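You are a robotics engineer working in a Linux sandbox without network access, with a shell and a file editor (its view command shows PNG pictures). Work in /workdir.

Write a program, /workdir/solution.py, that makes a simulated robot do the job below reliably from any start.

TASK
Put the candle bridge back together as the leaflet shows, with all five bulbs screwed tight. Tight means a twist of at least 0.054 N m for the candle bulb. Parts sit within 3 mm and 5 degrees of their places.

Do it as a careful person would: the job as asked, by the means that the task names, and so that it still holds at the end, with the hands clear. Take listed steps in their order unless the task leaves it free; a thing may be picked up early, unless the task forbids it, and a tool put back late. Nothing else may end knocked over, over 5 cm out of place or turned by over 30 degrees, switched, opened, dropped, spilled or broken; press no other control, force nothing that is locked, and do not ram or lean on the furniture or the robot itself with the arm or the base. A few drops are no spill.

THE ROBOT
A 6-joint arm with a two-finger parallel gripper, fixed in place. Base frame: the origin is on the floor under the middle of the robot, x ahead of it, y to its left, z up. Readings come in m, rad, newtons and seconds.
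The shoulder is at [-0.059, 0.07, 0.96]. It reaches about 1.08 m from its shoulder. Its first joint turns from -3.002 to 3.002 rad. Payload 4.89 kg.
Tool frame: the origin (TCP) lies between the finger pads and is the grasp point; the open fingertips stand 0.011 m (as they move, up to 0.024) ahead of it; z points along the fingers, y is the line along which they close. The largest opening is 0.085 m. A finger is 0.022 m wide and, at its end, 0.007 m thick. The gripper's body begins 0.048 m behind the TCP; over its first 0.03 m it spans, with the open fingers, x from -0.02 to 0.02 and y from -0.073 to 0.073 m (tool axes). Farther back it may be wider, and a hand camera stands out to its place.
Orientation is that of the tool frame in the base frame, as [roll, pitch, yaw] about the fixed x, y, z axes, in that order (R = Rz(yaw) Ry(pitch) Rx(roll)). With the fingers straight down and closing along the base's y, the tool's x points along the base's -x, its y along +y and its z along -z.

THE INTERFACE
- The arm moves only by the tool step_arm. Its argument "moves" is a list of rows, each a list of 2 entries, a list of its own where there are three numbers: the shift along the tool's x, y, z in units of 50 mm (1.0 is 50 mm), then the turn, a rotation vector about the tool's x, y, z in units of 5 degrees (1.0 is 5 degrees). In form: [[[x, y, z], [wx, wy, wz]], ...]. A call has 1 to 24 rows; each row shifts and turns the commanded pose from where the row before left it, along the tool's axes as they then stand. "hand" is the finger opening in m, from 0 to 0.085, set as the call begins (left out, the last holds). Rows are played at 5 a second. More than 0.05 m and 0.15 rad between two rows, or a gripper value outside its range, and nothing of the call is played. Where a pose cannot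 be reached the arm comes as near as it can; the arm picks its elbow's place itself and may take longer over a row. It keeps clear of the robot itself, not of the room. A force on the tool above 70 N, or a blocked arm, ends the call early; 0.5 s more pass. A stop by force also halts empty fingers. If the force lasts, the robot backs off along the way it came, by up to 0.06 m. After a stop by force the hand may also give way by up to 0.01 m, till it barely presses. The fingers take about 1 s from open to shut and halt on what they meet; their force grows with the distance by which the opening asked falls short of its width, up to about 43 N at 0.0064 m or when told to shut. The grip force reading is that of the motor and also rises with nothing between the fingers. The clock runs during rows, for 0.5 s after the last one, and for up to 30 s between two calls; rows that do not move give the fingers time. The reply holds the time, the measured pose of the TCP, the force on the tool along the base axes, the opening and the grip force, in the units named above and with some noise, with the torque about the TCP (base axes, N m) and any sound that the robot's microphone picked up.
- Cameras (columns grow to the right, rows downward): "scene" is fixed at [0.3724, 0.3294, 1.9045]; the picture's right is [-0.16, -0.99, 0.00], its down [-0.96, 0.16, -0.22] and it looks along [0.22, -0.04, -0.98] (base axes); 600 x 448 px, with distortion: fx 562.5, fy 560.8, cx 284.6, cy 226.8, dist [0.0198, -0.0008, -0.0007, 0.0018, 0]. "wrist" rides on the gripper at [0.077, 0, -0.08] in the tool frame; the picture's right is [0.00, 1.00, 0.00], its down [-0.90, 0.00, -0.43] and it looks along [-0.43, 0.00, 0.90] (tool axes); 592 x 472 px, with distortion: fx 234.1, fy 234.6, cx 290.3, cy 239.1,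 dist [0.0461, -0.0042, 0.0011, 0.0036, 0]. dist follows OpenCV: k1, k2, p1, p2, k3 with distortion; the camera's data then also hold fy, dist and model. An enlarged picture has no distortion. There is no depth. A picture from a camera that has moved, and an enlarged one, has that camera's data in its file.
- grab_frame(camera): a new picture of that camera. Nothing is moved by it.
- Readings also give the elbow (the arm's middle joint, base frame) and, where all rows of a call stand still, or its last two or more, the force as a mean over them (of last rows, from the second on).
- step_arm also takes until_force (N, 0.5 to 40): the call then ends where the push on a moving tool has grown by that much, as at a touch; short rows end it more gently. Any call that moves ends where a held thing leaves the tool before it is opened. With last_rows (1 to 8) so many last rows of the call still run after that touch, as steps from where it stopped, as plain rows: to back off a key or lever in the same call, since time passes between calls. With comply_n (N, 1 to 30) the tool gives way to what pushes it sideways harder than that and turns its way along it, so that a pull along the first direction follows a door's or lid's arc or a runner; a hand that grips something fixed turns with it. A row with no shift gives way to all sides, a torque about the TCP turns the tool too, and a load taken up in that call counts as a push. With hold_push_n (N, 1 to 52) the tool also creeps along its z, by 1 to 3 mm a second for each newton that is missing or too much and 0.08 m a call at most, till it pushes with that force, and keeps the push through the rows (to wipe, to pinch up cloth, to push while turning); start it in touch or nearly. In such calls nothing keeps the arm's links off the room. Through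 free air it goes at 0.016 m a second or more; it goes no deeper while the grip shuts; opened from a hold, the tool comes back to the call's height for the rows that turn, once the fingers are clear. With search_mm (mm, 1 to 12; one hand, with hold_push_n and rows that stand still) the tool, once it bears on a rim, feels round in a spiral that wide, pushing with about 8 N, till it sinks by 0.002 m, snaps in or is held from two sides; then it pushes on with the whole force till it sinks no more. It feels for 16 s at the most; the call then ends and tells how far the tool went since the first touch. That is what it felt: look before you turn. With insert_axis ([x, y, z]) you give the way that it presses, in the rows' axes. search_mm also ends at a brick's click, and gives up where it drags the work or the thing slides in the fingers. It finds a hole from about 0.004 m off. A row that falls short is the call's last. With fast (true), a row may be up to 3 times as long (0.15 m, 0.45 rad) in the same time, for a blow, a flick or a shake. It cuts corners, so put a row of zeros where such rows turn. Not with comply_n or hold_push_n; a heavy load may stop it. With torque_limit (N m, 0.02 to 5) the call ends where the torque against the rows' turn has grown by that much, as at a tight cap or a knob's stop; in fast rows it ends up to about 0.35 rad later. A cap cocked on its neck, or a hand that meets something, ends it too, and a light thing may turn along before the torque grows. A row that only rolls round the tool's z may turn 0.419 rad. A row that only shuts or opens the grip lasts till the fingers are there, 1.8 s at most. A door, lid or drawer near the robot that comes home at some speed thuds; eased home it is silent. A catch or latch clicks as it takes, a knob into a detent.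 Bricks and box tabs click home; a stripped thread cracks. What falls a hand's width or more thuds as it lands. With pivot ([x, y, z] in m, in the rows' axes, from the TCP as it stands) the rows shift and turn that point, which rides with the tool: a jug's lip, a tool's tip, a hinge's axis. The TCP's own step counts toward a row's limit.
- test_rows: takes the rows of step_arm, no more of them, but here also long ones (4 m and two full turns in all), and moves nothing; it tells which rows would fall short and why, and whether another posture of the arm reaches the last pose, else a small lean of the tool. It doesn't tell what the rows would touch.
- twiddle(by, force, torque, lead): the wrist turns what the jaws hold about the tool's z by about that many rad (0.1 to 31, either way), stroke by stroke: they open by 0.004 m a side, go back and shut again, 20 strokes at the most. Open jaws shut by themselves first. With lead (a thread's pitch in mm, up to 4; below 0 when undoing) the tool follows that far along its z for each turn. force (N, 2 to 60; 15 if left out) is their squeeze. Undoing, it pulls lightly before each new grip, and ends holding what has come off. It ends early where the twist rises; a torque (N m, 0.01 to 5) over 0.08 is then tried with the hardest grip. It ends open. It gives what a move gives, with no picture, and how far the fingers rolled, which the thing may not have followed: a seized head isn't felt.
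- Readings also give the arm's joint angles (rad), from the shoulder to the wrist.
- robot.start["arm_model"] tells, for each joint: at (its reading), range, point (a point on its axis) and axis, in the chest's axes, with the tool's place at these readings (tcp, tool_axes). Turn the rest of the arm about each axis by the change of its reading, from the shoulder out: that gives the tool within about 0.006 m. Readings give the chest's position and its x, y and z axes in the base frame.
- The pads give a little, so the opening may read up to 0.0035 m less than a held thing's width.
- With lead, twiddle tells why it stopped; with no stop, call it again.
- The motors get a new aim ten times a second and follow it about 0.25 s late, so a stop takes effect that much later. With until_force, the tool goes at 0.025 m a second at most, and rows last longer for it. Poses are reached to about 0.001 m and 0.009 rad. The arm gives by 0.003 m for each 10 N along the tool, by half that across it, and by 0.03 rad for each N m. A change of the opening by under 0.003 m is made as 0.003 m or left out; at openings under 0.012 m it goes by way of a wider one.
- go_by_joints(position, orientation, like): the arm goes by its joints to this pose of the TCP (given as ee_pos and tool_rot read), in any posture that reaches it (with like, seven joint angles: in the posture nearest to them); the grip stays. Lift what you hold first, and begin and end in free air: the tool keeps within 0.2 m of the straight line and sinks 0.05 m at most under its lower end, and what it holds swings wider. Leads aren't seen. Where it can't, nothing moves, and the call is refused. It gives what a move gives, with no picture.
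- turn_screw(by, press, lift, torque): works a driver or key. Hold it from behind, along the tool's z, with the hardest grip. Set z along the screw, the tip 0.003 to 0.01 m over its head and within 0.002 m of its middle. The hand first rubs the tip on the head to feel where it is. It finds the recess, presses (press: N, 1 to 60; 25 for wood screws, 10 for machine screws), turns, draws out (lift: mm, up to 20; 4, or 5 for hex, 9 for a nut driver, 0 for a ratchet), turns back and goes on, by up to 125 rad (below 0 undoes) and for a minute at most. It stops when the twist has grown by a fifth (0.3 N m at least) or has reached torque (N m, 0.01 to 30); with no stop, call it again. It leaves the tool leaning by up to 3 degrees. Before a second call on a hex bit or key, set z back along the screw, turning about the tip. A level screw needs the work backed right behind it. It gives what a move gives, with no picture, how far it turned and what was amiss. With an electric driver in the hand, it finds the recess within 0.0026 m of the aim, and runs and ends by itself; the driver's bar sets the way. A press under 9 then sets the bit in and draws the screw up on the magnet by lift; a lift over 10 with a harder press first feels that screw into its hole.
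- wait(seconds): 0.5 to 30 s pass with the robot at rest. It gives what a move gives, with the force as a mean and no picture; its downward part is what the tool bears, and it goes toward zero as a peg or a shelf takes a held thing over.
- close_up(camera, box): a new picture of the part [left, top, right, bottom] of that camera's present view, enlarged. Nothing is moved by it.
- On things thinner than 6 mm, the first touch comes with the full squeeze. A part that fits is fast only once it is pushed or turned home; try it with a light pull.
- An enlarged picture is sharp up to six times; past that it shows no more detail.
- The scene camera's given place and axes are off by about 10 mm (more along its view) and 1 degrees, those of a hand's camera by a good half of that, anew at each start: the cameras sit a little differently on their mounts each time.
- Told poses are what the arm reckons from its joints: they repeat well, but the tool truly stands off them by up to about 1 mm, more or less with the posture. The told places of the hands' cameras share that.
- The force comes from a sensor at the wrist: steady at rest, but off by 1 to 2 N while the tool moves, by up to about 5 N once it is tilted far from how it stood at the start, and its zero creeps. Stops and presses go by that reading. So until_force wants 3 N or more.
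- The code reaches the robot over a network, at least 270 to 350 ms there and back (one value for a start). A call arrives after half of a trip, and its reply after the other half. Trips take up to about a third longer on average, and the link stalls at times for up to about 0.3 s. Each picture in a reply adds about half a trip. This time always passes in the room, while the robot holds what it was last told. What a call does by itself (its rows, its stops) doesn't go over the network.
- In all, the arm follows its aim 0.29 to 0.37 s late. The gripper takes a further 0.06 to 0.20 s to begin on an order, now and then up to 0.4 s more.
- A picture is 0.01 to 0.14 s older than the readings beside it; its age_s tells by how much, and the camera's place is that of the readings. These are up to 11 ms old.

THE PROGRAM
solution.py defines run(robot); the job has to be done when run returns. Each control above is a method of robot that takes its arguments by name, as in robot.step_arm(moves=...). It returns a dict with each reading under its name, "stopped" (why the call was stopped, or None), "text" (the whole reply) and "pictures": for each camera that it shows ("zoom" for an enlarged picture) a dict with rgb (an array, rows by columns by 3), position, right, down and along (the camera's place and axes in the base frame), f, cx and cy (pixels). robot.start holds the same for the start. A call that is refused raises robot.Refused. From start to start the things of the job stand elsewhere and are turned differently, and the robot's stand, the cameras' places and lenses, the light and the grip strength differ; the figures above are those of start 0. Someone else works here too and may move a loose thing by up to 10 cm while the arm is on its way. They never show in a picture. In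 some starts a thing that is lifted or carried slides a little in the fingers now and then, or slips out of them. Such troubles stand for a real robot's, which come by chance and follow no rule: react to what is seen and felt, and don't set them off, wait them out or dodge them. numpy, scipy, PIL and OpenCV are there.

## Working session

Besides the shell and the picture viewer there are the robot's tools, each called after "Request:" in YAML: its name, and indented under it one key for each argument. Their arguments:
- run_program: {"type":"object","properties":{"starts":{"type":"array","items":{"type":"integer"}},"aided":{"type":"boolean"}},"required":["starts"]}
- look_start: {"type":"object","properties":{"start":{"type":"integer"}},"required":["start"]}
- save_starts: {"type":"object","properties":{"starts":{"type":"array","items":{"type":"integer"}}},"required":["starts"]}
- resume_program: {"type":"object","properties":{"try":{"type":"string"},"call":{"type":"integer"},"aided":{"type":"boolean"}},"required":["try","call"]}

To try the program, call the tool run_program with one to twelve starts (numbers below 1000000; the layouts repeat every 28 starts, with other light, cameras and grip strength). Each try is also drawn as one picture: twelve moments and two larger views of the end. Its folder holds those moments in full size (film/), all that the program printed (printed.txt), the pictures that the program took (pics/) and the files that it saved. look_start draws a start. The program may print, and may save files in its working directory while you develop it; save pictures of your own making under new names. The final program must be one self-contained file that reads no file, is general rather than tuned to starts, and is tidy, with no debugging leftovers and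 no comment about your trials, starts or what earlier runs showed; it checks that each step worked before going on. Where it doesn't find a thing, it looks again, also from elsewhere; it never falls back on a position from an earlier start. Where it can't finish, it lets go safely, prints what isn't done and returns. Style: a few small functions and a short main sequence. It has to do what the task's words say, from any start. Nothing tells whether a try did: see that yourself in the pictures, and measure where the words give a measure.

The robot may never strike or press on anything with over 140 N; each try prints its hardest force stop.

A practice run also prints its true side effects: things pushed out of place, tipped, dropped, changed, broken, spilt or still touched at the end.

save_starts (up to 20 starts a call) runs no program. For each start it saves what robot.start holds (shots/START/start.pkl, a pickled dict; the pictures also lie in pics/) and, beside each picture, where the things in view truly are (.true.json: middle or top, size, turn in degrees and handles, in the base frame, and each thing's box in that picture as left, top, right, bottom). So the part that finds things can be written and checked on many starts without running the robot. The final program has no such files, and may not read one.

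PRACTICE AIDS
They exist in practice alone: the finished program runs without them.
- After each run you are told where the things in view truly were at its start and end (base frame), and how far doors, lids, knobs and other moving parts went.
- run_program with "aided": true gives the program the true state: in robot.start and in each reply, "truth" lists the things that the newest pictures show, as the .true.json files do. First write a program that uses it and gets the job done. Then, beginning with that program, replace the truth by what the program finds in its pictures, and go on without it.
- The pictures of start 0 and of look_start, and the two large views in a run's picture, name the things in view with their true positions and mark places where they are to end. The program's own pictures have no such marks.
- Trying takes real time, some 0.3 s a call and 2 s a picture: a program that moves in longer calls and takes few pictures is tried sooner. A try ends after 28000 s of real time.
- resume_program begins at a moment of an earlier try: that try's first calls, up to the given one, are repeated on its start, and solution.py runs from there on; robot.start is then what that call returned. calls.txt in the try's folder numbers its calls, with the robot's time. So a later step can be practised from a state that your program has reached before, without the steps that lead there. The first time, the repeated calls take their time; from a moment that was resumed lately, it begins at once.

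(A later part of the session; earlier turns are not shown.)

```bash
cd /workdir; ls; ls src exp tools runs; wc -l src/*
```

```text
build.py
exp
pics
runs
shots
solution.py
src
start0
tools
exp:
base.py
e1.py
e2.py
e3.py
e4.py
e5.py
e6.py
e7.py
kin.py
rec.py

runs:
002_start1
004_start0
005_start0
006_start0
007_start0
008_start0
009_start0
010_start4
011_start0
011_start1
011_start10
011_start11
011_start2
011_start3
011_start4
011_start5
011_start6
011_start7
011_start8
011_start9
012_start12
012_start13
012_start14
012_start15
012_start16
012_start17
012_start18
012_start19
012_start20
012_start21
012_start22
012_start23
013_start24
013_start25
013_start26
013_start27
014_start0
014_start10
014_start20
014_start23

src:
10_base.py
20_shapes.py
30_arm.py
40_view.py
50_fit.py
60_scene.py
70_plan.py
80_job.py

tools:
build.sh
data.py
geo.py
last.sh
lib.py
mont.py
   99 src/10_base.py
  199 src/20_shapes.py
  188 src/30_arm.py
   98 src/40_view.py
  144 src/50_fit.py
   90 src/60_scene.py
   65 src/70_plan.py
  113 src/80_job.py
  996 total
```

```bash
cd /workdir; cat src/10_base.py src/20_shapes.py
```

```text
"""Put the candle bridge together: drip rings, sleeves, bulbs (screwed tight), firs and the toadstool.

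Every thing on the table has a shape model. The models are fitted to pictures of the wrist camera, and
grasps and paths are planned against them. Lengths are in m, except in the shape tables (mm).
"""
import itertools
from collections import namedtuple

import cv2
import numpy as np
from scipy.optimize import least_squares
from scipy.spatial.transform import Rotation

MM, DEG = 0.001, np.pi / 180
X, Y, UP = np.eye(3)
RANDOM = np.random.default_rng(1)


class Trouble(Exception):
    """A step did not work; the caller may look again and try anew."""


# ---------------------------------------------------------------- geometry

def dot(a, b):
    return np.einsum('...i,...i->...', a, b)


def length(v):
    return np.sqrt(dot(v, v))


def unit(v):
    return v / np.maximum(length(v), 1e-12)[..., None]


def angle(a, b):
    return np.arccos(np.clip(dot(unit(a), unit(b)), -1, 1))


def heading(yaw, rise=0.0):
    """Unit vectors of the given compass direction and angle over the horizon."""
    return np.stack(np.broadcast_arrays(np.cos(yaw) * np.cos(rise), np.sin(yaw) * np.cos(rise), np.sin(rise)), -1)


def pose(place=(0, 0, 0), axes=np.eye(3)):
    place = np.asarray(place, float)
    result = np.zeros(np.broadcast_shapes(place.shape[:-1], axes.shape[:-2]) + (4, 4))
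    result[..., :3, :3], result[..., :3, 3], result[..., 3, 3] = axes, place, 1
    return result


def turn(vector):
    vector = np.asarray(vector, float)
    return Rotation.from_rotvec(vector.reshape(-1, 3)).as_matrix().reshape(vector.shape + (3,))


def turn_between(a, b):
    """Rotation vector that takes pose a to pose b, in the axes of a."""
    return Rotation.from_matrix(np.swapaxes(a[..., :3, :3], -1, -2) @ b[..., :3, :3]).as_rotvec()


def axes_from(z, towards_x):
    y = unit(np.cross(z, towards_x))
    return np.stack(np.broadcast_arrays(np.cross(y, z), y, z), -1)


def inverse(frame):
    axes = np.swapaxes(frame[..., :3, :3], -1, -2)
    return pose(-np.einsum('...ij,...j->...i', axes, frame[..., :3, 3]), axes)


def carry(frame, points):
    """Points of a frame (or of each of many frames) in the outer frame."""
    origin = frame[..., None, :3, 3] if frame.ndim > 2 else frame[:3, 3]
    return points @ np.swapaxes(frame[..., :3, :3], -1, -2) + origin


def shifted(frame, by):
    return pose(frame[..., :3, 3] + by, frame[..., :3, :3])


def nudged(frame, change, about):
    """The frame shifted by change[:3] and turned by change[3:] about a point, all in outer axes."""
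    rotation = turn(change[..., 3:])
    arm = np.einsum('...ij,...j->...i', rotation, frame[..., :3, 3] - about)
    return pose(about + change[..., :3] + arm, rotation @ frame[..., :3, :3])


def spaced(start, end, step):
    """Middles of the equal pieces, each at most a step long, between two points."""
    start, end = np.atleast_1d(start).astype(float), np.atleast_1d(end).astype(float)
    count = max(1, int(np.ceil(length(end - start) / step)))
    return start + (end - start) * ((np.arange(count) + 0.5) / count)[:, None]


def ramp(values, zero, one):
    return np.clip((values - zero) / (one - zero), 0, 1)


# ---------------------------------------------------------------- shapes

class Box:
    """A cuboid between two corners (mm); the colour is that of its top."""

    def __init__(self, low, high, colour=None, seen=True):
        self.low, self.high = np.array(low) * MM, np.array(high) * MM
        self.colour, self.seen = colour, seen
        self.hull = np.array(list(itertools.product(*zip(self.low, self.high))))

    def distance(self, points):
        over = np.maximum(self.low - points, points - self.high)
        return length(np.maximum(over, 0)) + np.minimum(over.max(-1), 0)

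    def outline(self, eye, step):
        edges = [(a, b) for a, b in itertools.combinations(self.hull, 2) if np.count_nonzero(a - b) == 1]
        lines = [spaced(a, b, step) for a, b in edges]
        return np.vstack(lines), np.vstack([0 * line + unit(b - a) for line, (a, b) in zip(lines, edges)])

    def patches(self):
        xs, ys = (spaced(self.low[k], self.high[k], 0.025)[:, 0] for k in (0, 1))
        points = np.array(list(itertools.product(xs, ys, [self.high[2]])))
        return points, 0 * points + UP * np.prod((self.high - self.low)[:2]) / len(points)


class Lathe:
    """A turned body with an upright axis; the profile (radius, height in mm) runs outward at the bottom."""
    CELL, MARGIN = 0.2 * MM, 20 * MM

    def __init__(self, profile, colour=None, at=(0, 0, 0), seen=True, rims=None):
        self.profile, self.at = np.array(profile, float) * MM, np.array(at) * MM
        self.colour, self.seen = colour, seen
        self.sides = list(zip(self.profile, self.profile[1:]))
        self.rims = self.profile[self.profile[:, 0] > 0] if rims is None else np.array(rims).reshape(-1, 2) * MM
        self.hull = np.vstack([self.circle(r, z, 12)[0] for r, z in self.profile])
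        self.low, self.high = self.hull.min(0), self.hull.max(0)
        self.corner = np.array([0, self.profile[:, 1].min() - self.MARGIN])
        size = np.int32((self.profile.max(0) + self.MARGIN - self.corner) / self.CELL)
        solid = np.zeros(size[::-1], np.uint8)
        cv2.fillPoly(solid, [np.int32(np.round((self.profile - self.corner) / self.CELL))], 1)
        outside, inside = (cv2.distanceTransform(mask, cv2.DIST_L2, 5) for mask in (1 - solid, solid))
        self.table = (outside - np.maximum(inside - 1, 0)) * self.CELL

    def circle(self, radius, height, count):
        outward = heading((np.arange(count) + 0.5) * 2 * np.pi / count)
        return self.at + radius * outward + height * UP, outward

    def distance(self, points):
        local = points - self.at
        cells = (np.stack([np.hypot(local[..., 0], local[..., 1]), local[..., 2]], -1) - self.corner) / self.CELL
        near = np.clip(cells, 0, np.array(self.table.shape[::-1]) - 1)
        column, row = np.moveaxis(np.int32(near + 0.5), -1, 0)
        return self.table[row, column] + length(cells - near) * self.CELL

    def outline(self, eye, step):
        """Points and tangents of the rims and of the lines where the surface turns away from the eye."""
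        rims = [self.circle(r, z, max(12, int(2 * np.pi * r / step))) for r, z in self.rims]
        points, tangents = [p for p, _ in rims], [np.cross(UP, outward) for _, outward in rims]
        eye = eye - self.at
        for a, b in self.sides:
            (r, z), (dr, dz) = spaced(a, b, min(step, 5 * MM)).T, unit(b - a)
            cosine = (r[0] + dr * (eye[2] - z[0]) / dz) / max(np.hypot(*eye[:2]), 1e-6) if dz > 0.1 else 1
            for side in (-1, 1) if abs(cosine) < 1 and length(b - a) > 1.5 * MM else ():
                outward = heading(np.arctan2(eye[1], eye[0]) + side * np.arccos(cosine))
                points.append(self.at + r[:, None] * outward + z[:, None] * UP)
                tangents.append(np.tile(dr * outward + dz * UP, (len(r), 1)))
        return np.vstack(points), np.vstack(tangents)

    def patches(self):
        """Points of the surface with their normals, which are as long as the patches are large."""
        points, normals = [], []
        for a, b in self.sides:
            stations = spaced(a, b, 7 * MM)
            dr, dz = (b - a) / len(stations)
            for r, z in stations:
                ring, outward = self.circle(r, z, 8 if r < 12 * MM else 14)
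                points.append(ring)
                normals.append((dz * outward - dr * UP) * 2 * np.pi * r / len(ring))
        return np.vstack(points), np.vstack(normals)


class Shape:
    """A kind of thing: solid pieces, the holes seen in them, and the coloured skin by which it is found."""

    def __init__(self, name, pieces, holes=(), skin=None, step=3 * MM):
        self.name, self.pieces, self.holes, self.step = name, pieces, holes, step
        self.hull = np.vstack([piece.hull for piece in pieces])
        self.low, self.high = self.hull.min(0), self.hull.max(0)
        self.middle = (self.low + self.high) / 2
        self.skin = [(piece.colour, *piece.patches()) for piece in skin or pieces if piece.colour]
        self.colour = self.skin[0][0] if self.skin else None

    def distance(self, points, reach):
        """Signed distance of the points from the surface, capped at the reach."""
        result = np.full(len(points), reach)
        near = np.flatnonzero(np.all((points > self.low - reach) & (points < self.high + reach), -1))
        for piece in self.pieces if len(near) else ():
            close = near[np.all((points[near] > piece.low - reach) & (points[near] < piece.high + reach), -1)]
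            result[close] = np.minimum(result[close], piece.distance(points[close]))
        return result

    def outline(self, eye):
        lines = [piece.outline(eye, self.step) for piece in [*self.pieces, *self.holes] if piece.seen]
        return np.vstack([points for points, _ in lines]), np.vstack([tangents for _, tangents in lines])


def rod(radius, height, at, **more):
    return Lathe([(0, 0), (radius, 0), (radius, height), (0, height)], at=at, **more)


def hole(radius, at):
    return Lathe([(radius, 0), (0, 0)], at=at)


RING = Shape('drip ring', [Lathe([(7.1, 0), (19.65, 0), (19.65, 12), (17.7, 12), (17.7, 3.5), (7.1, 3.5), (7.1, 0)])],
             skin=[Lathe([(7, 0), (19.65, 0), (19.65, 12), (7, 12)], 'brass')])
SLEEVE = Shape('candle sleeve', [Lathe([(7, 0), (9.2, 0), (9.2, 59.5), (7, 59.5), (7, 0)])],
               skin=[Lathe([(7, 0), (9.2, 0), (9.2, 59.5), (7, 59.5)], 'cream')])
BULB = Shape('candle bulb', [Lathe([(0, 0), (2.5, 0.5), (4.7, 3), (4.7, 9.5), (6.2, 9.7), (7.55, 12.5), (7.55, 25),
                                    (5, 38), (1.2, 50.4), (0, 50.4)], rims=[(6.2, 9.7)])],
             skin=[Lathe([(0, 9.6), (7.55, 11), (7.55, 25), (5, 38), (1.2, 50.4)], 'white'),
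                   Lathe([(0, 0), (4.7, 2), (4.7, 9.5)], 'brass')])
FIR = Shape('fir tree', [Lathe([(0, 0), (4, 0), (4, 10), (10, 10), (10, 24), (16, 24), (16, 31), (11, 41), (13.3, 41),
                                (13.3, 47), (8.5, 56), (10, 56), (10, 61), (1.2, 75), (0, 75)])],
            skin=[Lathe([(9, 24), (16, 24), (15.5, 31), (12, 47), (9, 61), (1, 75)], 'green')])
TOADSTOOL = Shape('toadstool', [Lathe([(0, 0), (4, 0), (4, 10), (9.4, 10), (8.5, 35), (17, 35), (17, 45), (12, 52.5),
                                       (4, 56), (0, 56)])],
                  skin=[Lathe([(8, 35), (17, 35), (17, 45), (12, 52.5), (4, 56), (0, 56)], 'red'),
                        Lathe([(0, 10), (9.4, 10), (9, 25)], 'white')])

POSTS = [(-140, 30, 109), (140, 30, 109), (-70, 30, 136), (70, 30, 136), (0, 30, 163)]
BRIDGE_HOLES = [(-105, -32, 20), (105, -32, 20), (0, -32, 20)]
POST_LENGTH = 64
BRIDGE_BLOCKS = [Box((x - 34, 10, z - 88), (x + 34, 50, z - POST_LENGTH), 'red') for x, _, z in POSTS]
BRIDGE = Shape('candle bridge',
               [Box((-175, -58, 0), (175, 58, 20)), *BRIDGE_BLOCKS,
                *[rod(6.5, POST_LENGTH, (x, y, z - POST_LENGTH)) for x, y, z in POSTS]],
               holes=[hole(4.25, at) for at in BRIDGE_HOLES] + [hole(5, at) for at in POSTS],
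               skin=[*BRIDGE_BLOCKS, Box((-175, -58, 0), (175, 0, 20), 'wood')], step=10 * MM)
PEG_BOARD = Shape('peg board', [Box((-75, -140, 0), (75, 140, 12), 'wood'),
                                *[rod(6.25, 13, (-42, y, 12)) for y in range(-110, 111, 55)]], step=10 * MM)
HOLE_BOARD = Shape('hole board', [Box((-75, -140, 0), (75, 140, 22), 'wood')],
                   holes=[hole(5.25, (-40, y, 22)) for y in range(-110, 111, 55)]
                   + [hole(4.5, (35, y, 22)) for y in (-90, 0, 90)], step=10 * MM)
VALVE_RACK = Shape('valve rack', [Box((-90, -150, 0), (90, 150, 24), 'wood'), Box((6, -122, 24), (34, -102, 44), 'green'),
                                  *[rod(19, top - 24, (x, y, 24), seen=False) for x in (-62, 0, 62)
                                    for y, top in ((-34, 82), (38, 95), (113, 113))]], step=10 * MM)
LEAFLET = Shape('leaflet', [Box((-210, 0, -3), (210, 301, 0))], step=15 * MM,
                skin=[*[Box((x - 38, y, -1), (x + 38, y + 22, 0), 'print') for x in (-150, -50, 50, 150) for y in (48, 173)],
                      *[Box((-200, y, -1), (200, y + 20, 0), 'paper') for y in (115, 235)]])
LEAFLET_SLOPE = 60.4 * DEG
TABLE = Shape('table', [Box((0, 0, -30), (2400, 700, 0))], step=15 * MM)
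SURROUNDINGS = Shape('wall and radio', [Box((-500, -1000, -700), (0, 1500, 1500)), Box((1175, 130, 0), (1800, 420, 140)),
                                        Box((1140, 430, 0), (1800, 660, 280))])
TABLE_FROM_RACK = pose((-1.052, -0.2, 0))


class Thing:
    """A shape at a pose in the base frame."""

    def __init__(self, shape, frame):
        self.shape, self.pose = shape, frame

    @property
    def middle(self):
        return carry(self.pose, self.shape.middle)

    @property
    def axis(self):
        return self.pose[:3, 2]

    def distance(self, points, reach):
        return self.shape.distance(carry(inverse(self.pose), points), reach)


def distance_to(things, points, reach):
    """Distance of each point from the nearest of the things, capped at the reach."""
    flat = points.reshape(-1, 3)
    result = np.full(len(flat), reach)
    for thing in things:
        corners = carry(thing.pose, thing.shape.hull)
        low, high = corners.min(0) - reach, corners.max(0) + reach
        near = np.flatnonzero((flat[:, 2] < high[2]) & (flat[:, 0] > low[0]) & (flat[:, 0] < high[0])
                              & (flat[:, 1] > low[1]) & (flat[:, 1] < high[1]))
        if len(near):
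            result[near] = np.minimum(result[near], thing.distance(flat[near], reach))
    return result.reshape(points.shape[:-1])


SIGHT_STEPS = np.concatenate([[1, 2, 3.2, 4.6, 6.2, 8, 10, 12.5, 15, 18], np.arange(22, 130, 6), np.arange(130, 320, 10)]) * MM


def in_sight(points, eye, things):
    """Tells for each point whether no thing lies between it and the eye."""
    along = np.minimum(SIGHT_STEPS, length(eye - points)[..., None])
    rays = points[..., None, :] + along[..., None] * unit(eye - points)[..., None, :]
    return np.all(distance_to(things, rays, 5 * MM) > np.minimum(0.025 * along - 0.45 * MM, 3 * MM), -1)
```

```bash
cd /workdir; cat src/30_arm.py src/40_view.py
```

```text
# ---------------------------------------------------------------- the arm's and the hand's geometry

SHOULDER = np.array([0.06, 0, 0.96])
UPPER_ARM, FOREARM, WRIST_SIDE, WRIST_DROP, HAND_LENGTH = 0.425, 0.3922, 0.1337, 0.0998, 0.2421
JOINT_LOW = np.array([-2.9, -1.5, 0.2, -1.1, 0.3, -2.98])
JOINT_HIGH = np.array([2.9, 1.9, 2.7, 4.7, 2.85, 2.98])
WIDE_OPEN = 0.085


def arm_points(joints):
    """Elbow, forearm's end, the two wrist centres, and the tool's pose."""
    q = np.moveaxis(joints, -1, 0)
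    left = heading(q[0] + np.pi / 2)
    elbow = SHOULDER + UPPER_ARM * heading(q[0], np.pi / 2 - q[1])
    end = elbow + FOREARM * heading(q[0], np.pi / 2 - q[1] - q[2])
    drop = heading(q[0], q[3] - q[1] - q[2])
    z = np.cos(q[4])[..., None] * left + np.sin(q[4])[..., None] * np.cross(left, drop)
    x = -np.cos(q[5])[..., None] * drop - np.sin(q[5])[..., None] * np.cross(z, drop)
    inner = end + WRIST_SIDE * left
    outer = inner + WRIST_DROP * drop
    return elbow, end, inner, outer, pose(outer + HAND_LENGTH * z, axes_from(z, x))


def tool_at(joints):
    return arm_points(joints)[-1]


def joints_for(tool):
    """Joint angles (elbow up) for tool poses; NaN where a pose is out of reach."""
    x, z = tool[..., :3, 0], tool[..., :3, 2]
    wrist = tool[..., :3, 3] - HAND_LENGTH * z - SHOULDER
    with np.errstate(invalid='ignore', divide='ignore'):
        swing = np.arctan2(wrist[..., 1], wrist[..., 0]) - np.arcsin(WRIST_SIDE / length(wrist[..., :2]))
        ahead, left = heading(swing), heading(swing + np.pi / 2)
        drop = unit(np.cross(z, left))
        end = wrist - WRIST_DROP * drop
        out, high = dot(end, ahead), end[..., 2]
        bend = np.arccos((out ** 2 + high ** 2 - UPPER_ARM ** 2 - FOREARM ** 2) / (2 * UPPER_ARM * FOREARM))
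        lift = np.arctan2(out, high) - np.arctan2(FOREARM * np.sin(bend), UPPER_ARM + FOREARM * np.cos(bend))
        joints = np.stack([swing, lift, bend, lift + bend + np.arctan2(drop[..., 2], dot(drop, ahead)),
                           angle(z, left), np.arctan2(-dot(x, np.cross(z, drop)), -dot(x, drop))], -1)
        return np.where(np.all((joints > JOINT_LOW) & (joints < JOINT_HIGH), -1)[..., None], joints, np.nan)


def fingertip(opening):
    """How far the fingertips stand ahead of the TCP."""
    return np.sqrt(0.0575 ** 2 - (opening / 2 - 0.0057) ** 2) - 0.033


def hand_boxes(opening):
    """Corners of the boxes that enclose what the wrist camera sees of the hand, in the tool frame."""
    h, t = opening / 2 / MM, fingertip(opening) / MM
    finger = [Box((-11, h, t - 38), (11, h + 7.5, t)), Box((-7, h, t - 38), (7, h + 13, t - 6)),
              Box((-19, 0.75 * h, -70), (19, h + 30, t - 35)), Box((-20, 0, -80), (20, 75, -49))]
    return [box.hull * side for box in finger for side in ([1, 1, 1], [1, -1, 1])]


def finger_spheres(opening):
    """Centres and radii of the spheres and bare points that stand for the two fingers, in the tool frame."""
    h, t = opening / 2 / MM, fingertip(opening) / MM
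    grid = itertools.product
    finger = np.array([*grid((-11, -5.5, 0, 5.5, 11), (h, h + 7.5), [t], [0]),
                       *grid((-11, 11), (h, h + 7.5), t - np.array([5, 10, 16, 22, 29, 36]), [0]),
                       *grid((-7, 0, 7), [h + 3.75], t - np.array([4, 11, 18, 25, 32]), [3.75]),
                       *grid([0], [h + 6.5], t - np.array([12, 19, 26, 33]), [6.5]),
                       *grid((-7, 7), [h + 13], t - np.array([6, 16, 26]), [0])])
    return np.vstack([finger, finger * [1, -1, 1, 1]]) * MM


def hand_spheres(opening):
    """The same for the knuckles, the palm, the hand's body and the camera, with some room to spare."""
    h, t = opening / 2 / MM, fingertip(opening) / MM
    grid = itertools.product
    return MM * np.array([*grid((-9, 9), (-h - 20, -0.75 * h - 12, 0.75 * h + 12, h + 20), [t - 48], [13]),
                          *grid((-3, 3), (-52, -26, 0, 26, 52), (-70, -88), [23]),
                          *grid([0], [0], (-115, -140, -165), [44]), (0, 0, -200, 52),
                          (83, 0, -101, 26), (55, 0, -112, 19), *grid([-43], [0], (-92, -111), [19])])


def room_for_spheres(centres, radii, things, enough):
    return (distance_to(things, centres, enough + radii.max()) - radii).min(-1)


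def room_for_hand(tools, opening, things, enough=12 * MM):
    """Least distance between the hand and the things for each tool pose, up to what is enough."""
    return np.minimum(enough, np.min([room_for_spheres(carry(tools, spheres[:, :3]), spheres[:, 3], things, enough)
                                      for spheres in (finger_spheres(opening), hand_spheres(opening))], 0))


def room_for_arm(joints, things, enough=12 * MM):
    """The same for the arm's links; negative where the arm is folded too tightly or there is no posture."""
    valid = np.isfinite(joints[:, 0])
    elbow, end, inner, outer, tools = arm_points(joints[valid])
    forearm = np.stack([elbow + (end - elbow) * share for share in np.linspace(0, 1, 7)], 1)
    links = np.concatenate([forearm, np.stack([(end + inner) / 2, inner, (inner + outer) / 2, outer], 1)], 1)
    hand = carry(tools, np.array([[0, 0, 0], [0.085, 0, -0.1], [0, 0, -0.1], [0, 0, -HAND_LENGTH]]))
    apart = length(hand[:, :, None] - forearm[:, None]).min((1, 2)) - 0.125
    off_column = length((np.concatenate([hand, links[:, -5:]], 1) - SHOULDER)[..., :2]).min(1) - 0.2
    result = np.full(len(joints), -1.0)
    result[valid] = np.where(np.minimum(apart, off_column) > 0,
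                             room_for_spheres(links, np.full(links.shape[1], 0.07), things, enough), -1)
    return np.minimum(result, enough)


def joint_line(start, end):
    """Postures along a straight line in joint space, close enough together to be played as rows."""
    count = max(1, int(np.abs(end - start).max() / 0.14))
    while True:
        joints = np.linspace(start, end, count + 1)
        tools = tool_at(joints)
        excess = max(length(np.diff(tools[:, :3, 3], axis=0)).max() / 0.044,
                     length(turn_between(tools[:-1], tools[1:])).max() / 0.135)
        if excess <= 1:
            return joints[1:]
        count = int(np.ceil(count * excess))


def straight_line(start, end, step):
    """Tool poses from one pose (left out) to another."""
    rotation, shift = turn_between(start, end), end[:3, 3] - start[:3, 3]
    count = max(1, int(np.ceil(max(length(shift), 0.33 * length(rotation)) / step)))
    shares = np.arange(1, count + 1)[:, None] / count
    return pose(start[:3, 3] + shares * shift, start[:3, :3] @ turn(shares * rotation))


# ---------------------------------------------------------------- talking to the robot

STILL = [[0, 0, 0], [0, 0, 0]]


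class Arm:
    """The robot's controls, and its latest readings."""

    def __init__(self, robot):
        self.robot = robot
        self.read(robot.start)
        self.lens = robot.start['pictures']['wrist']
        self.camera = Camera()
        self.camera_on_tool = inverse(self.tool) @ camera_pose(self.lens)

    def read(self, reply):
        self.tool = pose(reply['ee_pos'], Rotation.from_euler('xyz', reply['tool_rot']).as_matrix())
        self.joints = np.delete(reply['joint angles'], 2)
        self.opening = float(np.clip(reply['gripper_width'], 0, WIDE_OPEN))
        self.force = np.array(reply['ft_force'])
        return reply

    def follow(self, tools, **options):
        """Move through tool poses. Returns why the arm stopped early, or None."""
        while len(tools):
            chain, tools = np.concatenate([self.tool[None], tools[:24]]), tools[24:]
            shifts = (inverse(chain[:-1]) @ chain[1:])[:, :3, 3] / 0.05
            turns = turn_between(chain[:-1], chain[1:]) / (5 * DEG)
            try:
                reply = self.read(self.robot.step_arm(moves=np.stack([shifts, turns], 1).tolist(), **options))
            except self.robot.Refused as refusal:
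                raise Trouble(f'a move was refused: {refusal}')
            if reply['stopped']:
                return reply['stopped']
            if length(self.tool[:3, 3] - chain[-1, :3, 3]) > 5 * MM or length(turn_between(self.tool, chain[-1])) > 0.04:
                return 'the arm fell short'
        return None

    def move(self, target, step=0.02, **options):
        return self.follow(straight_line(self.tool, target, step), **options)

    def set_opening(self, opening):
        self.read(self.robot.step_arm(moves=[STILL], hand=float(np.clip(opening, 0, WIDE_OPEN))))

    def rest(self, seconds=0.5):
        return self.read(self.robot.wait(seconds=seconds))

    def look(self, points=None):
        """An enlarged picture of the wrist camera that holds the given points, or else the whole of its view."""
        size = np.array(self.lens['rgb'].shape[1::-1])
        low, high = np.zeros(2), size
        if points is not None:
            local = carry(inverse(self.tool @ self.camera_on_tool @ self.camera.correction), points)
            flat = np.clip(local[:, :2] / np.maximum(local[:, 2:], 0.01), -1.3, 1.3)
            pixels = flat * (1 + self.lens['dist'][0] * dot(flat, flat))[:, None] * self.lens['f']
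            pixels = np.clip(pixels + [self.lens['cx'], self.lens['cy']], 0, size)
            half = size / 2 * np.clip((np.ptp(pixels, axis=0) / size).max(), 1 / 6, 1)
            middle = np.clip((pixels.min(0) + pixels.max(0)) / 2, half, size - half)
            low, high = middle - half, middle + half
        reply = self.robot.close_up(camera='wrist', box=[int(edge) for edge in (*low, *high)])
        return View(self.camera, reply['pictures']['zoom'], self.tool, self.opening)


# ---------------------------------------------------------------- pictures

def colour_map(name, rgb):
    """How much (0 to 1) each pixel looks like the named colour; rgb is given relative to the table's grey."""
    red, green, blue = np.moveaxis(np.log(rgb + 0.04), -1, 0)
    redness, yellowness = red - green, green - blue
    if name == 'wood':
        return ramp(yellowness, 0.12, 0.22) * ramp(redness, 0.03, 0.08) * ramp(redness, 0.5, 0.4)
    if name == 'red':
        return ramp(redness - np.maximum(yellowness, 0), 0.12, 0.28)
    if name == 'print':
        return ramp(red - blue, 0.12, 0.25)
    if name == 'paper':
        return ramp(green, -0.4, 0.4) * ramp(red - blue, 0.25, 0.15)
    if name == 'green':
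        return ramp(redness, -0.1, -0.25) * ramp(yellowness, 0, 0.1)
    if name == 'brass':
        return np.maximum(ramp(yellowness - redness, 0.25, 0.4) * ramp(redness, -0.08, 0), ramp(green, 0.85, 0.95))
    if name == 'cream':
        return ramp(yellowness, 0.08, 0.14) * ramp(yellowness, 0.5, 0.4) * ramp(np.abs(redness - 0.03), 0.12, 0.07)
    return ramp(green, 0.2, 0.45) * ramp(red - blue, 0.2, 0.12)


class Camera:
    """What is learnt about the wrist camera: its true place on its mount and how it shows the table's grey."""

    def __init__(self):
        self.mount, self.grey = np.zeros(6), np.full(3, 90.0)

    @property
    def correction(self):
        return pose(self.mount[:3], turn(self.mount[3:]))


def camera_pose(picture):
    return pose(picture['position'], np.column_stack([picture[axis] for axis in ('right', 'down', 'along')]))


class View:
    """An enlarged picture of the wrist camera, with the hand masked out."""

    def __init__(self, camera, picture, tool, opening):
        self.camera, self.tool = camera, tool
        self.rgb = np.asarray(picture['rgb'])[..., :3]
        self.focal, self.centre = picture['f'], np.array([picture['cx'], picture['cy']])
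        self.told = camera_pose(picture)
        self.smooth = cv2.GaussianBlur(self.rgb.astype(np.float32), (0, 0), 0.8)
        self.colours = {}
        self.free = np.ones(self.rgb.shape[:2], np.float32)
        self.free[self.cover([carry(tool, box) for box in hand_boxes(opening)], 3 * MM) > 0] = 0

    @property
    def pose(self):
        return self.told @ self.camera.correction

    @property
    def eye(self):
        return self.pose[:3, 3]

    def project(self, points):
        """Pixels and depths of points of the base frame."""
        local = carry(inverse(self.pose), points)
        depth = np.maximum(local[..., 2], 0.01)
        return self.centre + self.focal * local[..., :2] / depth[..., None], depth

    def back_project(self, pixels, height):
        """The points at a given height that these pixels show."""
        rays = np.column_stack([(pixels - self.centre) / self.focal, np.ones(len(pixels))]) @ self.pose[:3, :3].T
        return self.eye + rays * ((height - self.eye[2]) / np.minimum(rays[:, 2], -0.05))[:, None]

    def cover(self, clouds, margin=0.0):
        """Mask of the convex hulls of some clouds of points."""
        mask = np.zeros(self.rgb.shape[:2], np.uint8)
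        for cloud in clouds:
            pixels, depth = self.project(cloud)
            hull = cv2.convexHull(np.int32(np.clip(np.round(pixels), -8000, 8000)))
            cv2.fillConvexPoly(mask, hull, 1)
            cv2.polylines(mask, [hull], True, 1, int(np.clip(2 * margin * self.focal / depth.max(), 1, 200)))
        return mask

    def silhouette(self, things, margin=0.0):
        return self.cover([carry(t.pose, piece.hull) for t in things for piece in t.shape.pieces], margin)

    def colour(self, name):
        """Map from -1 (not of this colour) over 0 (hidden by the hand) to 1."""
        if name not in self.colours:
            self.colours[name] = np.float32(2 * colour_map(name, self.smooth / self.camera.grey) - 1) * self.free
        return self.colours[name]


def sample(image, pixels):
    """Interpolated values of an image; zero outside it."""
    flat = np.float32(pixels.reshape(-1, 2))
    padded = np.vstack([flat, np.zeros((-len(flat) % 1000, 2), np.float32)]).reshape(-1, 1000, 2)
    values = cv2.remap(image, padded, None, cv2.INTER_LINEAR)
    return values.reshape((-1,) + image.shape[2:])[:len(flat)].reshape(pixels.shape[:-1] + image.shape[2:])
```

```bash
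cd /workdir; cat src/50_fit.py src/60_scene.py
```

```text
# ---------------------------------------------------------------- fitting shapes to pictures

class ColourSearch:
    """Scores poses of a shape by how well its skin covers the pixels of its colours that nothing else explains."""

    def __init__(self, shape, views):
        self.shape = shape
        self.maps = {view: {name: view.colour(name).copy() for name, _, _ in shape.skin} for view in views}

    def rule_out(self, things, margin=2 * MM):
        for view, maps in self.maps.items():
            covered = view.silhouette(things, margin) > 0
            for image in maps.values():
                image[covered] = np.minimum(image[covered], 0)

    def match(self, frames, weigh=lambda view, image: image):
        """For each pose: the area (m2) that is seen in the right colour, less that seen in a wrong one."""
        total = np.zeros(len(frames))
        for view, maps in self.maps.items():
            towards_eye = unit(carry(inverse(frames), view.eye[None])[:, 0] - self.shape.middle)
            for name, points, normals in self.shape.skin:
                pixels, _ = view.project(carry(frames, points))
                total += dot(np.maximum(towards_eye @ normals.T, 0), sample(weigh(view, maps[name]), pixels))
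        return total

    def share(self, thing):
        """The match of one thing as a share of its area in view, from -1 to 1."""
        frames = thing.pose[None]
        return self.match(frames)[0] / max(self.match(frames, lambda view, _: view.free)[0], 1e-9)

    def spots(self, height, count):
        """Random places at a height where the shape's main colour is seen."""
        found = [view.back_project(2.0 * np.argwhere(maps[self.shape.colour][::2, ::2] > 0.3)[:, ::-1], height)
                 for view, maps in self.maps.items()]
        found = np.vstack(found)
        return found[RANDOM.integers(len(found), size=count)] if len(found) else found

    def improve(self, frame, spread, rounds=8, tries=200):
        about = carry(frame, self.shape.middle)
        return nudged(frame, climb(lambda c: self.match(nudged(frame, c, about)), spread, rounds, tries), about)


def climb(score, spread, rounds=8, tries=200):
    """Cross-entropy search for the change of pose that scores best."""
    best, mix = np.zeros(len(spread)), np.diag(spread)
    for _ in range(rounds):
        changes = best + RANDOM.standard_normal((tries, len(mix))) @ mix
        changes[0] = best
        elite = changes[np.argsort(-score(changes))[:tries // 10]]
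        mix = np.vstack([0.9 * (elite - best) / np.sqrt(len(elite)), 0.3 * mix])
        mix = np.linalg.qr(mix, mode='r')
        best = elite[:len(elite) // 2].mean(0)
    return best


class Edges:
    """The visible outline of a thing in one view, with the picture's edge strength across it."""
    SAMPLES = 41

    def __init__(self, thing, view, others, reach, held=False):
        points, tangents = thing.shape.outline(carry(inverse(thing.pose), view.eye))
        points, tangents = carry(thing.pose, points), tangents @ thing.pose[:3, :3].T
        pixels, depth = view.project(points)
        keep = sample(np.ones_like(view.free) if held else view.free, pixels) > 0.99
        keep[keep] = in_sight(points[keep], view.eye, [thing, *others])
        self.points, pixels, depth = points[keep], pixels[keep], depth[keep]
        self.view, self.count = view, keep.sum()
        if not self.count:
            return
        along = unit(view.project(self.points + 1e-4 * tangents[keep])[0] - pixels)
        across = along[:, ::-1] * [1, -1]
        self.pixel = depth / view.focal
        self.normals = np.column_stack([across, -dot(across, pixels - view.centre) / view.focal]) @ view.pose[:3, :3].T
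        self.step = np.maximum(2 * reach / self.SAMPLES, 0.5 * self.pixel)
        offsets = (np.arange(self.SAMPLES + 2) - self.SAMPLES // 2 - 1) * (self.step / self.pixel)[:, None]
        lines = pixels[:, None] + offsets[..., None] * across[:, None]
        tones = np.sqrt(sum(sample(view.smooth, lines + k * along[:, None]) for k in (-2, 0, 2)) / 3 / view.camera.grey)
        self.strength = np.tanh(length(tones[:, 2:] - tones[:, :-2]) / 0.2)
        self.strength *= np.all((lines[:, 1:-1] > 1) & (lines[:, 1:-1] < np.array(view.free.shape[::-1]) - 2), -1)

    def slopes(self, about):
        """How the outline moves across itself as the thing shifts and turns about a point."""
        return np.hstack([self.normals, np.cross(self.points - about, self.normals)])

    def score(self, moves):
        at = np.clip(np.int32(moves / self.step + self.SAMPLES / 2), 0, self.SAMPLES - 1)
        return self.strength[np.arange(self.count), at].sum(-1)

    def nearest(self, tolerance):
        """Offset and strength of the picture's edge that best answers each point of the outline."""
        left, middle, right = self.strength[:, :-2], self.strength[:, 1:-1], self.strength[:, 2:]
        peak = (middle > left) & (middle >= right) & (middle > 0.15)
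        steps = np.arange(middle.shape[1]) - middle.shape[1] // 2
        offsets = (steps + 0.5 * (right - left) / np.maximum(2 * middle - left - right, 1e-6)) * self.step[:, None]
        tolerance = np.maximum(tolerance, self.pixel)[:, None]
        worth = peak * middle / (1 + (offsets / tolerance) ** 2) ** 2
        best = np.arange(self.count), worth.argmax(1)
        return np.where(peak[best], offsets[best], 0), worth[best]


def edges_of(thing, views, others, reach, held=False):
    found = [Edges(thing, view, [other for other in others if other is not thing], reach, held) for view in views]
    return [edges for edges in found if edges.count > 5]


def align(thing, views, others, spread, held=False):
    """Search the neighbourhood of a thing's pose for where its outline lies on edges."""
    outlines = edges_of(thing, views, others, 2.5 * spread[:3].max(), held)
    about = thing.middle
    slopes = [edges.slopes(about) for edges in outlines]
    if outlines:
        change = climb(lambda c: sum(e.score(c @ s.T) for e, s in zip(outlines, slopes)), spread, tries=300)
        thing.pose = nudged(thing.pose, change, about)


def refine(things, views, others, spread, mount_spread=0.0, tolerances=(1.5 * MM, 0.8 * MM, 0.5 * MM), held=False):
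    """Least-squares fit of things (and, if wanted, the camera's mount) to the nearest edges.

    The spread says how far each of the six pose values may be off. Returns the share of outline that is matched.
    """
    spread = np.concatenate([np.tile(spread, len(things)), np.zeros(6) + mount_spread])
    total, support = np.zeros(len(spread)), 0.0
    for tolerance in tolerances:
        rows, offsets, weights = [], [], []
        for k, thing in enumerate(things):
            for edges in edges_of(thing, views, others, 3 * tolerance, held):
                row = np.zeros((edges.count, len(spread)))
                row[:, 6 * k:6 * k + 6] = edges.slopes(thing.middle)
                row[:, -6:] = -edges.slopes(edges.view.eye) @ np.kron(np.eye(2), edges.view.pose[:3, :3])
                offset, worth = edges.nearest(tolerance)
                rows.append(row * spread), offsets.append(offset), weights.append([worth, edges.pixel])
        if not rows:
            return 0.0
        rows, offsets, (worth, pixel) = np.vstack(rows), np.concatenate(offsets), np.hstack(weights)
        weighted = rows.T * worth / (pixel ** 2 + (0.3 * MM) ** 2)
        change = np.linalg.solve(weighted @ rows + np.eye(len(spread)), weighted @ offsets - total)
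        total += change
        for k, thing in enumerate(things):
            thing.pose = nudged(thing.pose, (change * spread)[6 * k:6 * k + 6], thing.middle)
        views[0].camera.mount += (change * spread)[-6:]
        support = np.mean(worth > 0.15)
    return support


# ---------------------------------------------------------------- what stands on the table

def on_table(shift, yaw, height=0.0):
    """Spread of the six pose values for a thing that stands flat."""
    return np.array([shift, shift, height, 0, 0, yaw])


def standing_at(search, rest, count=4000):
    """The best pose by colour of a large thing, whose pose at the origin is given."""
    anchors = carry(rest, np.vstack([points for name, points, _ in search.shape.skin if name == search.shape.colour]))
    spots = search.spots(anchors[:, 2].mean(), count)
    if not len(spots):
        return None
    yaws = pose(axes=turn(UP * RANDOM.uniform(0, 2 * np.pi, (count, 1))))
    anchors = carry(yaws, anchors[RANDOM.integers(len(anchors), size=(count, 1))])[:, 0]
    frames = shifted(yaws @ rest, (spots - anchors) * [1, 1, 0])
    best = frames[np.argsort(-search.match(frames))[:4]]
    best = np.array([search.improve(frame, on_table(15 * MM, 8 * DEG), tries=100) for frame in best])
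    return best[search.match(best).argmax()]


def settle(thing, views, others):
    """Fit a large standing thing to its edges; returns how well it fits."""
    align(thing, views, others, on_table(8 * MM, 3 * DEG))
    return refine([thing], views, others, on_table(10 * MM, 3 * DEG, 2 * MM), tolerances=(4 * MM, 2.5 * MM, 1.5 * MM))


def find_large(shape, rest, views, others):
    """Look for the bridge or the leaflet anywhere in the views."""
    search = ColourSearch(shape, views)
    search.rule_out(others, 10 * MM)
    for _ in range(3):
        frame = standing_at(search, rest, 8000)
        thing = None if frame is None else Thing(shape, frame)
        if thing and settle(thing, views, others) > 0.35 and search.share(thing) > 0.35:
            return thing
    raise Trouble(f'the {shape.name} is not in view')


def find_boards(views, bridge):
    """The peg board, the hole board and the valve rack: three wooden slabs, told apart by their edges."""
    shapes = PEG_BOARD, HOLE_BOARD, VALVE_RACK
    slabs, searches = ColourSearch(HOLE_BOARD, views), [ColourSearch(shape, views) for shape in shapes]
    for search in slabs, *searches:
        search.rule_out([bridge])
    fits = []
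    for _ in shapes:
        frame = standing_at(slabs, pose(bridge.pose[2, 3] * UP))
        if frame is None:
            raise Trouble('a board is not in view')
        slabs.rule_out([Thing(HOLE_BOARD, frame)], 20 * MM)
        fits.append([])
        for search in searches:
            tries = [Thing(search.shape, search.improve(frame @ pose(axes=turn(UP * flip)), on_table(10 * MM, 4 * DEG), 5, 80))
                     for flip in (0, np.pi)]
            fits[-1].append(max(((settle(t, views, [bridge]) + search.share(t), t) for t in tries), key=lambda fit: fit[0]))
    best = max(([fits[slab][kind] for kind, slab in enumerate(order)] for order in itertools.permutations(range(3))),
               key=lambda choice: sum(score for score, _ in choice))
    if min(score for score, _ in best) < 1:
        raise Trouble('a board is not in view')
    return [thing for _, thing in best]


def calibrate(bridge, views, others):
    """Find the camera's true place on the hand from views of the bridge that differ in the hand's attitude."""
    camera, about = views[0].camera, bridge.middle
    marks = np.array([*POSTS, *BRIDGE_HOLES]) * MM
    seen = []
    for view in views:
        spread = np.array([8 * MM] * 3 + [1.5 * DEG] * 3)
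        alone = Thing(BRIDGE, ColourSearch(BRIDGE, [view]).improve(bridge.pose, spread))
        align(alone, [view], others, spread * 0.6)
        refine([alone], [view], others, spread, tolerances=(3 * MM, 2 * MM, 1 * MM, 1 * MM))
        seen.append(view.project(carry(alone.pose, marks))[0])
    spread = np.concatenate([MOUNT_SPREAD, on_table(20 * MM, 2 * DEG, 20 * MM)])

    def errors(values):
        camera.mount, change = np.split(values * spread, 2)
        points = carry(nudged(bridge.pose, change, about), marks)
        return np.concatenate([values, *[(view.project(points)[0] - pixels).ravel() for view, pixels in zip(views, seen)]])

    camera.mount, change = np.split(least_squares(errors, np.zeros(12), loss='soft_l1').x * spread, 2)
    bridge.pose = nudged(bridge.pose, change, about)
    return refine([bridge], views, others, on_table(5 * MM, 1 * DEG, 5 * MM), MOUNT_SPREAD,
                  tolerances=(2 * MM, 1 * MM, 0.7 * MM, 0.5 * MM, 0.5 * MM))


MOUNT_SPREAD = np.array([6 * MM, 6 * MM, 10 * MM, 0.7 * DEG, 0.7 * DEG, 0.7 * DEG])
```

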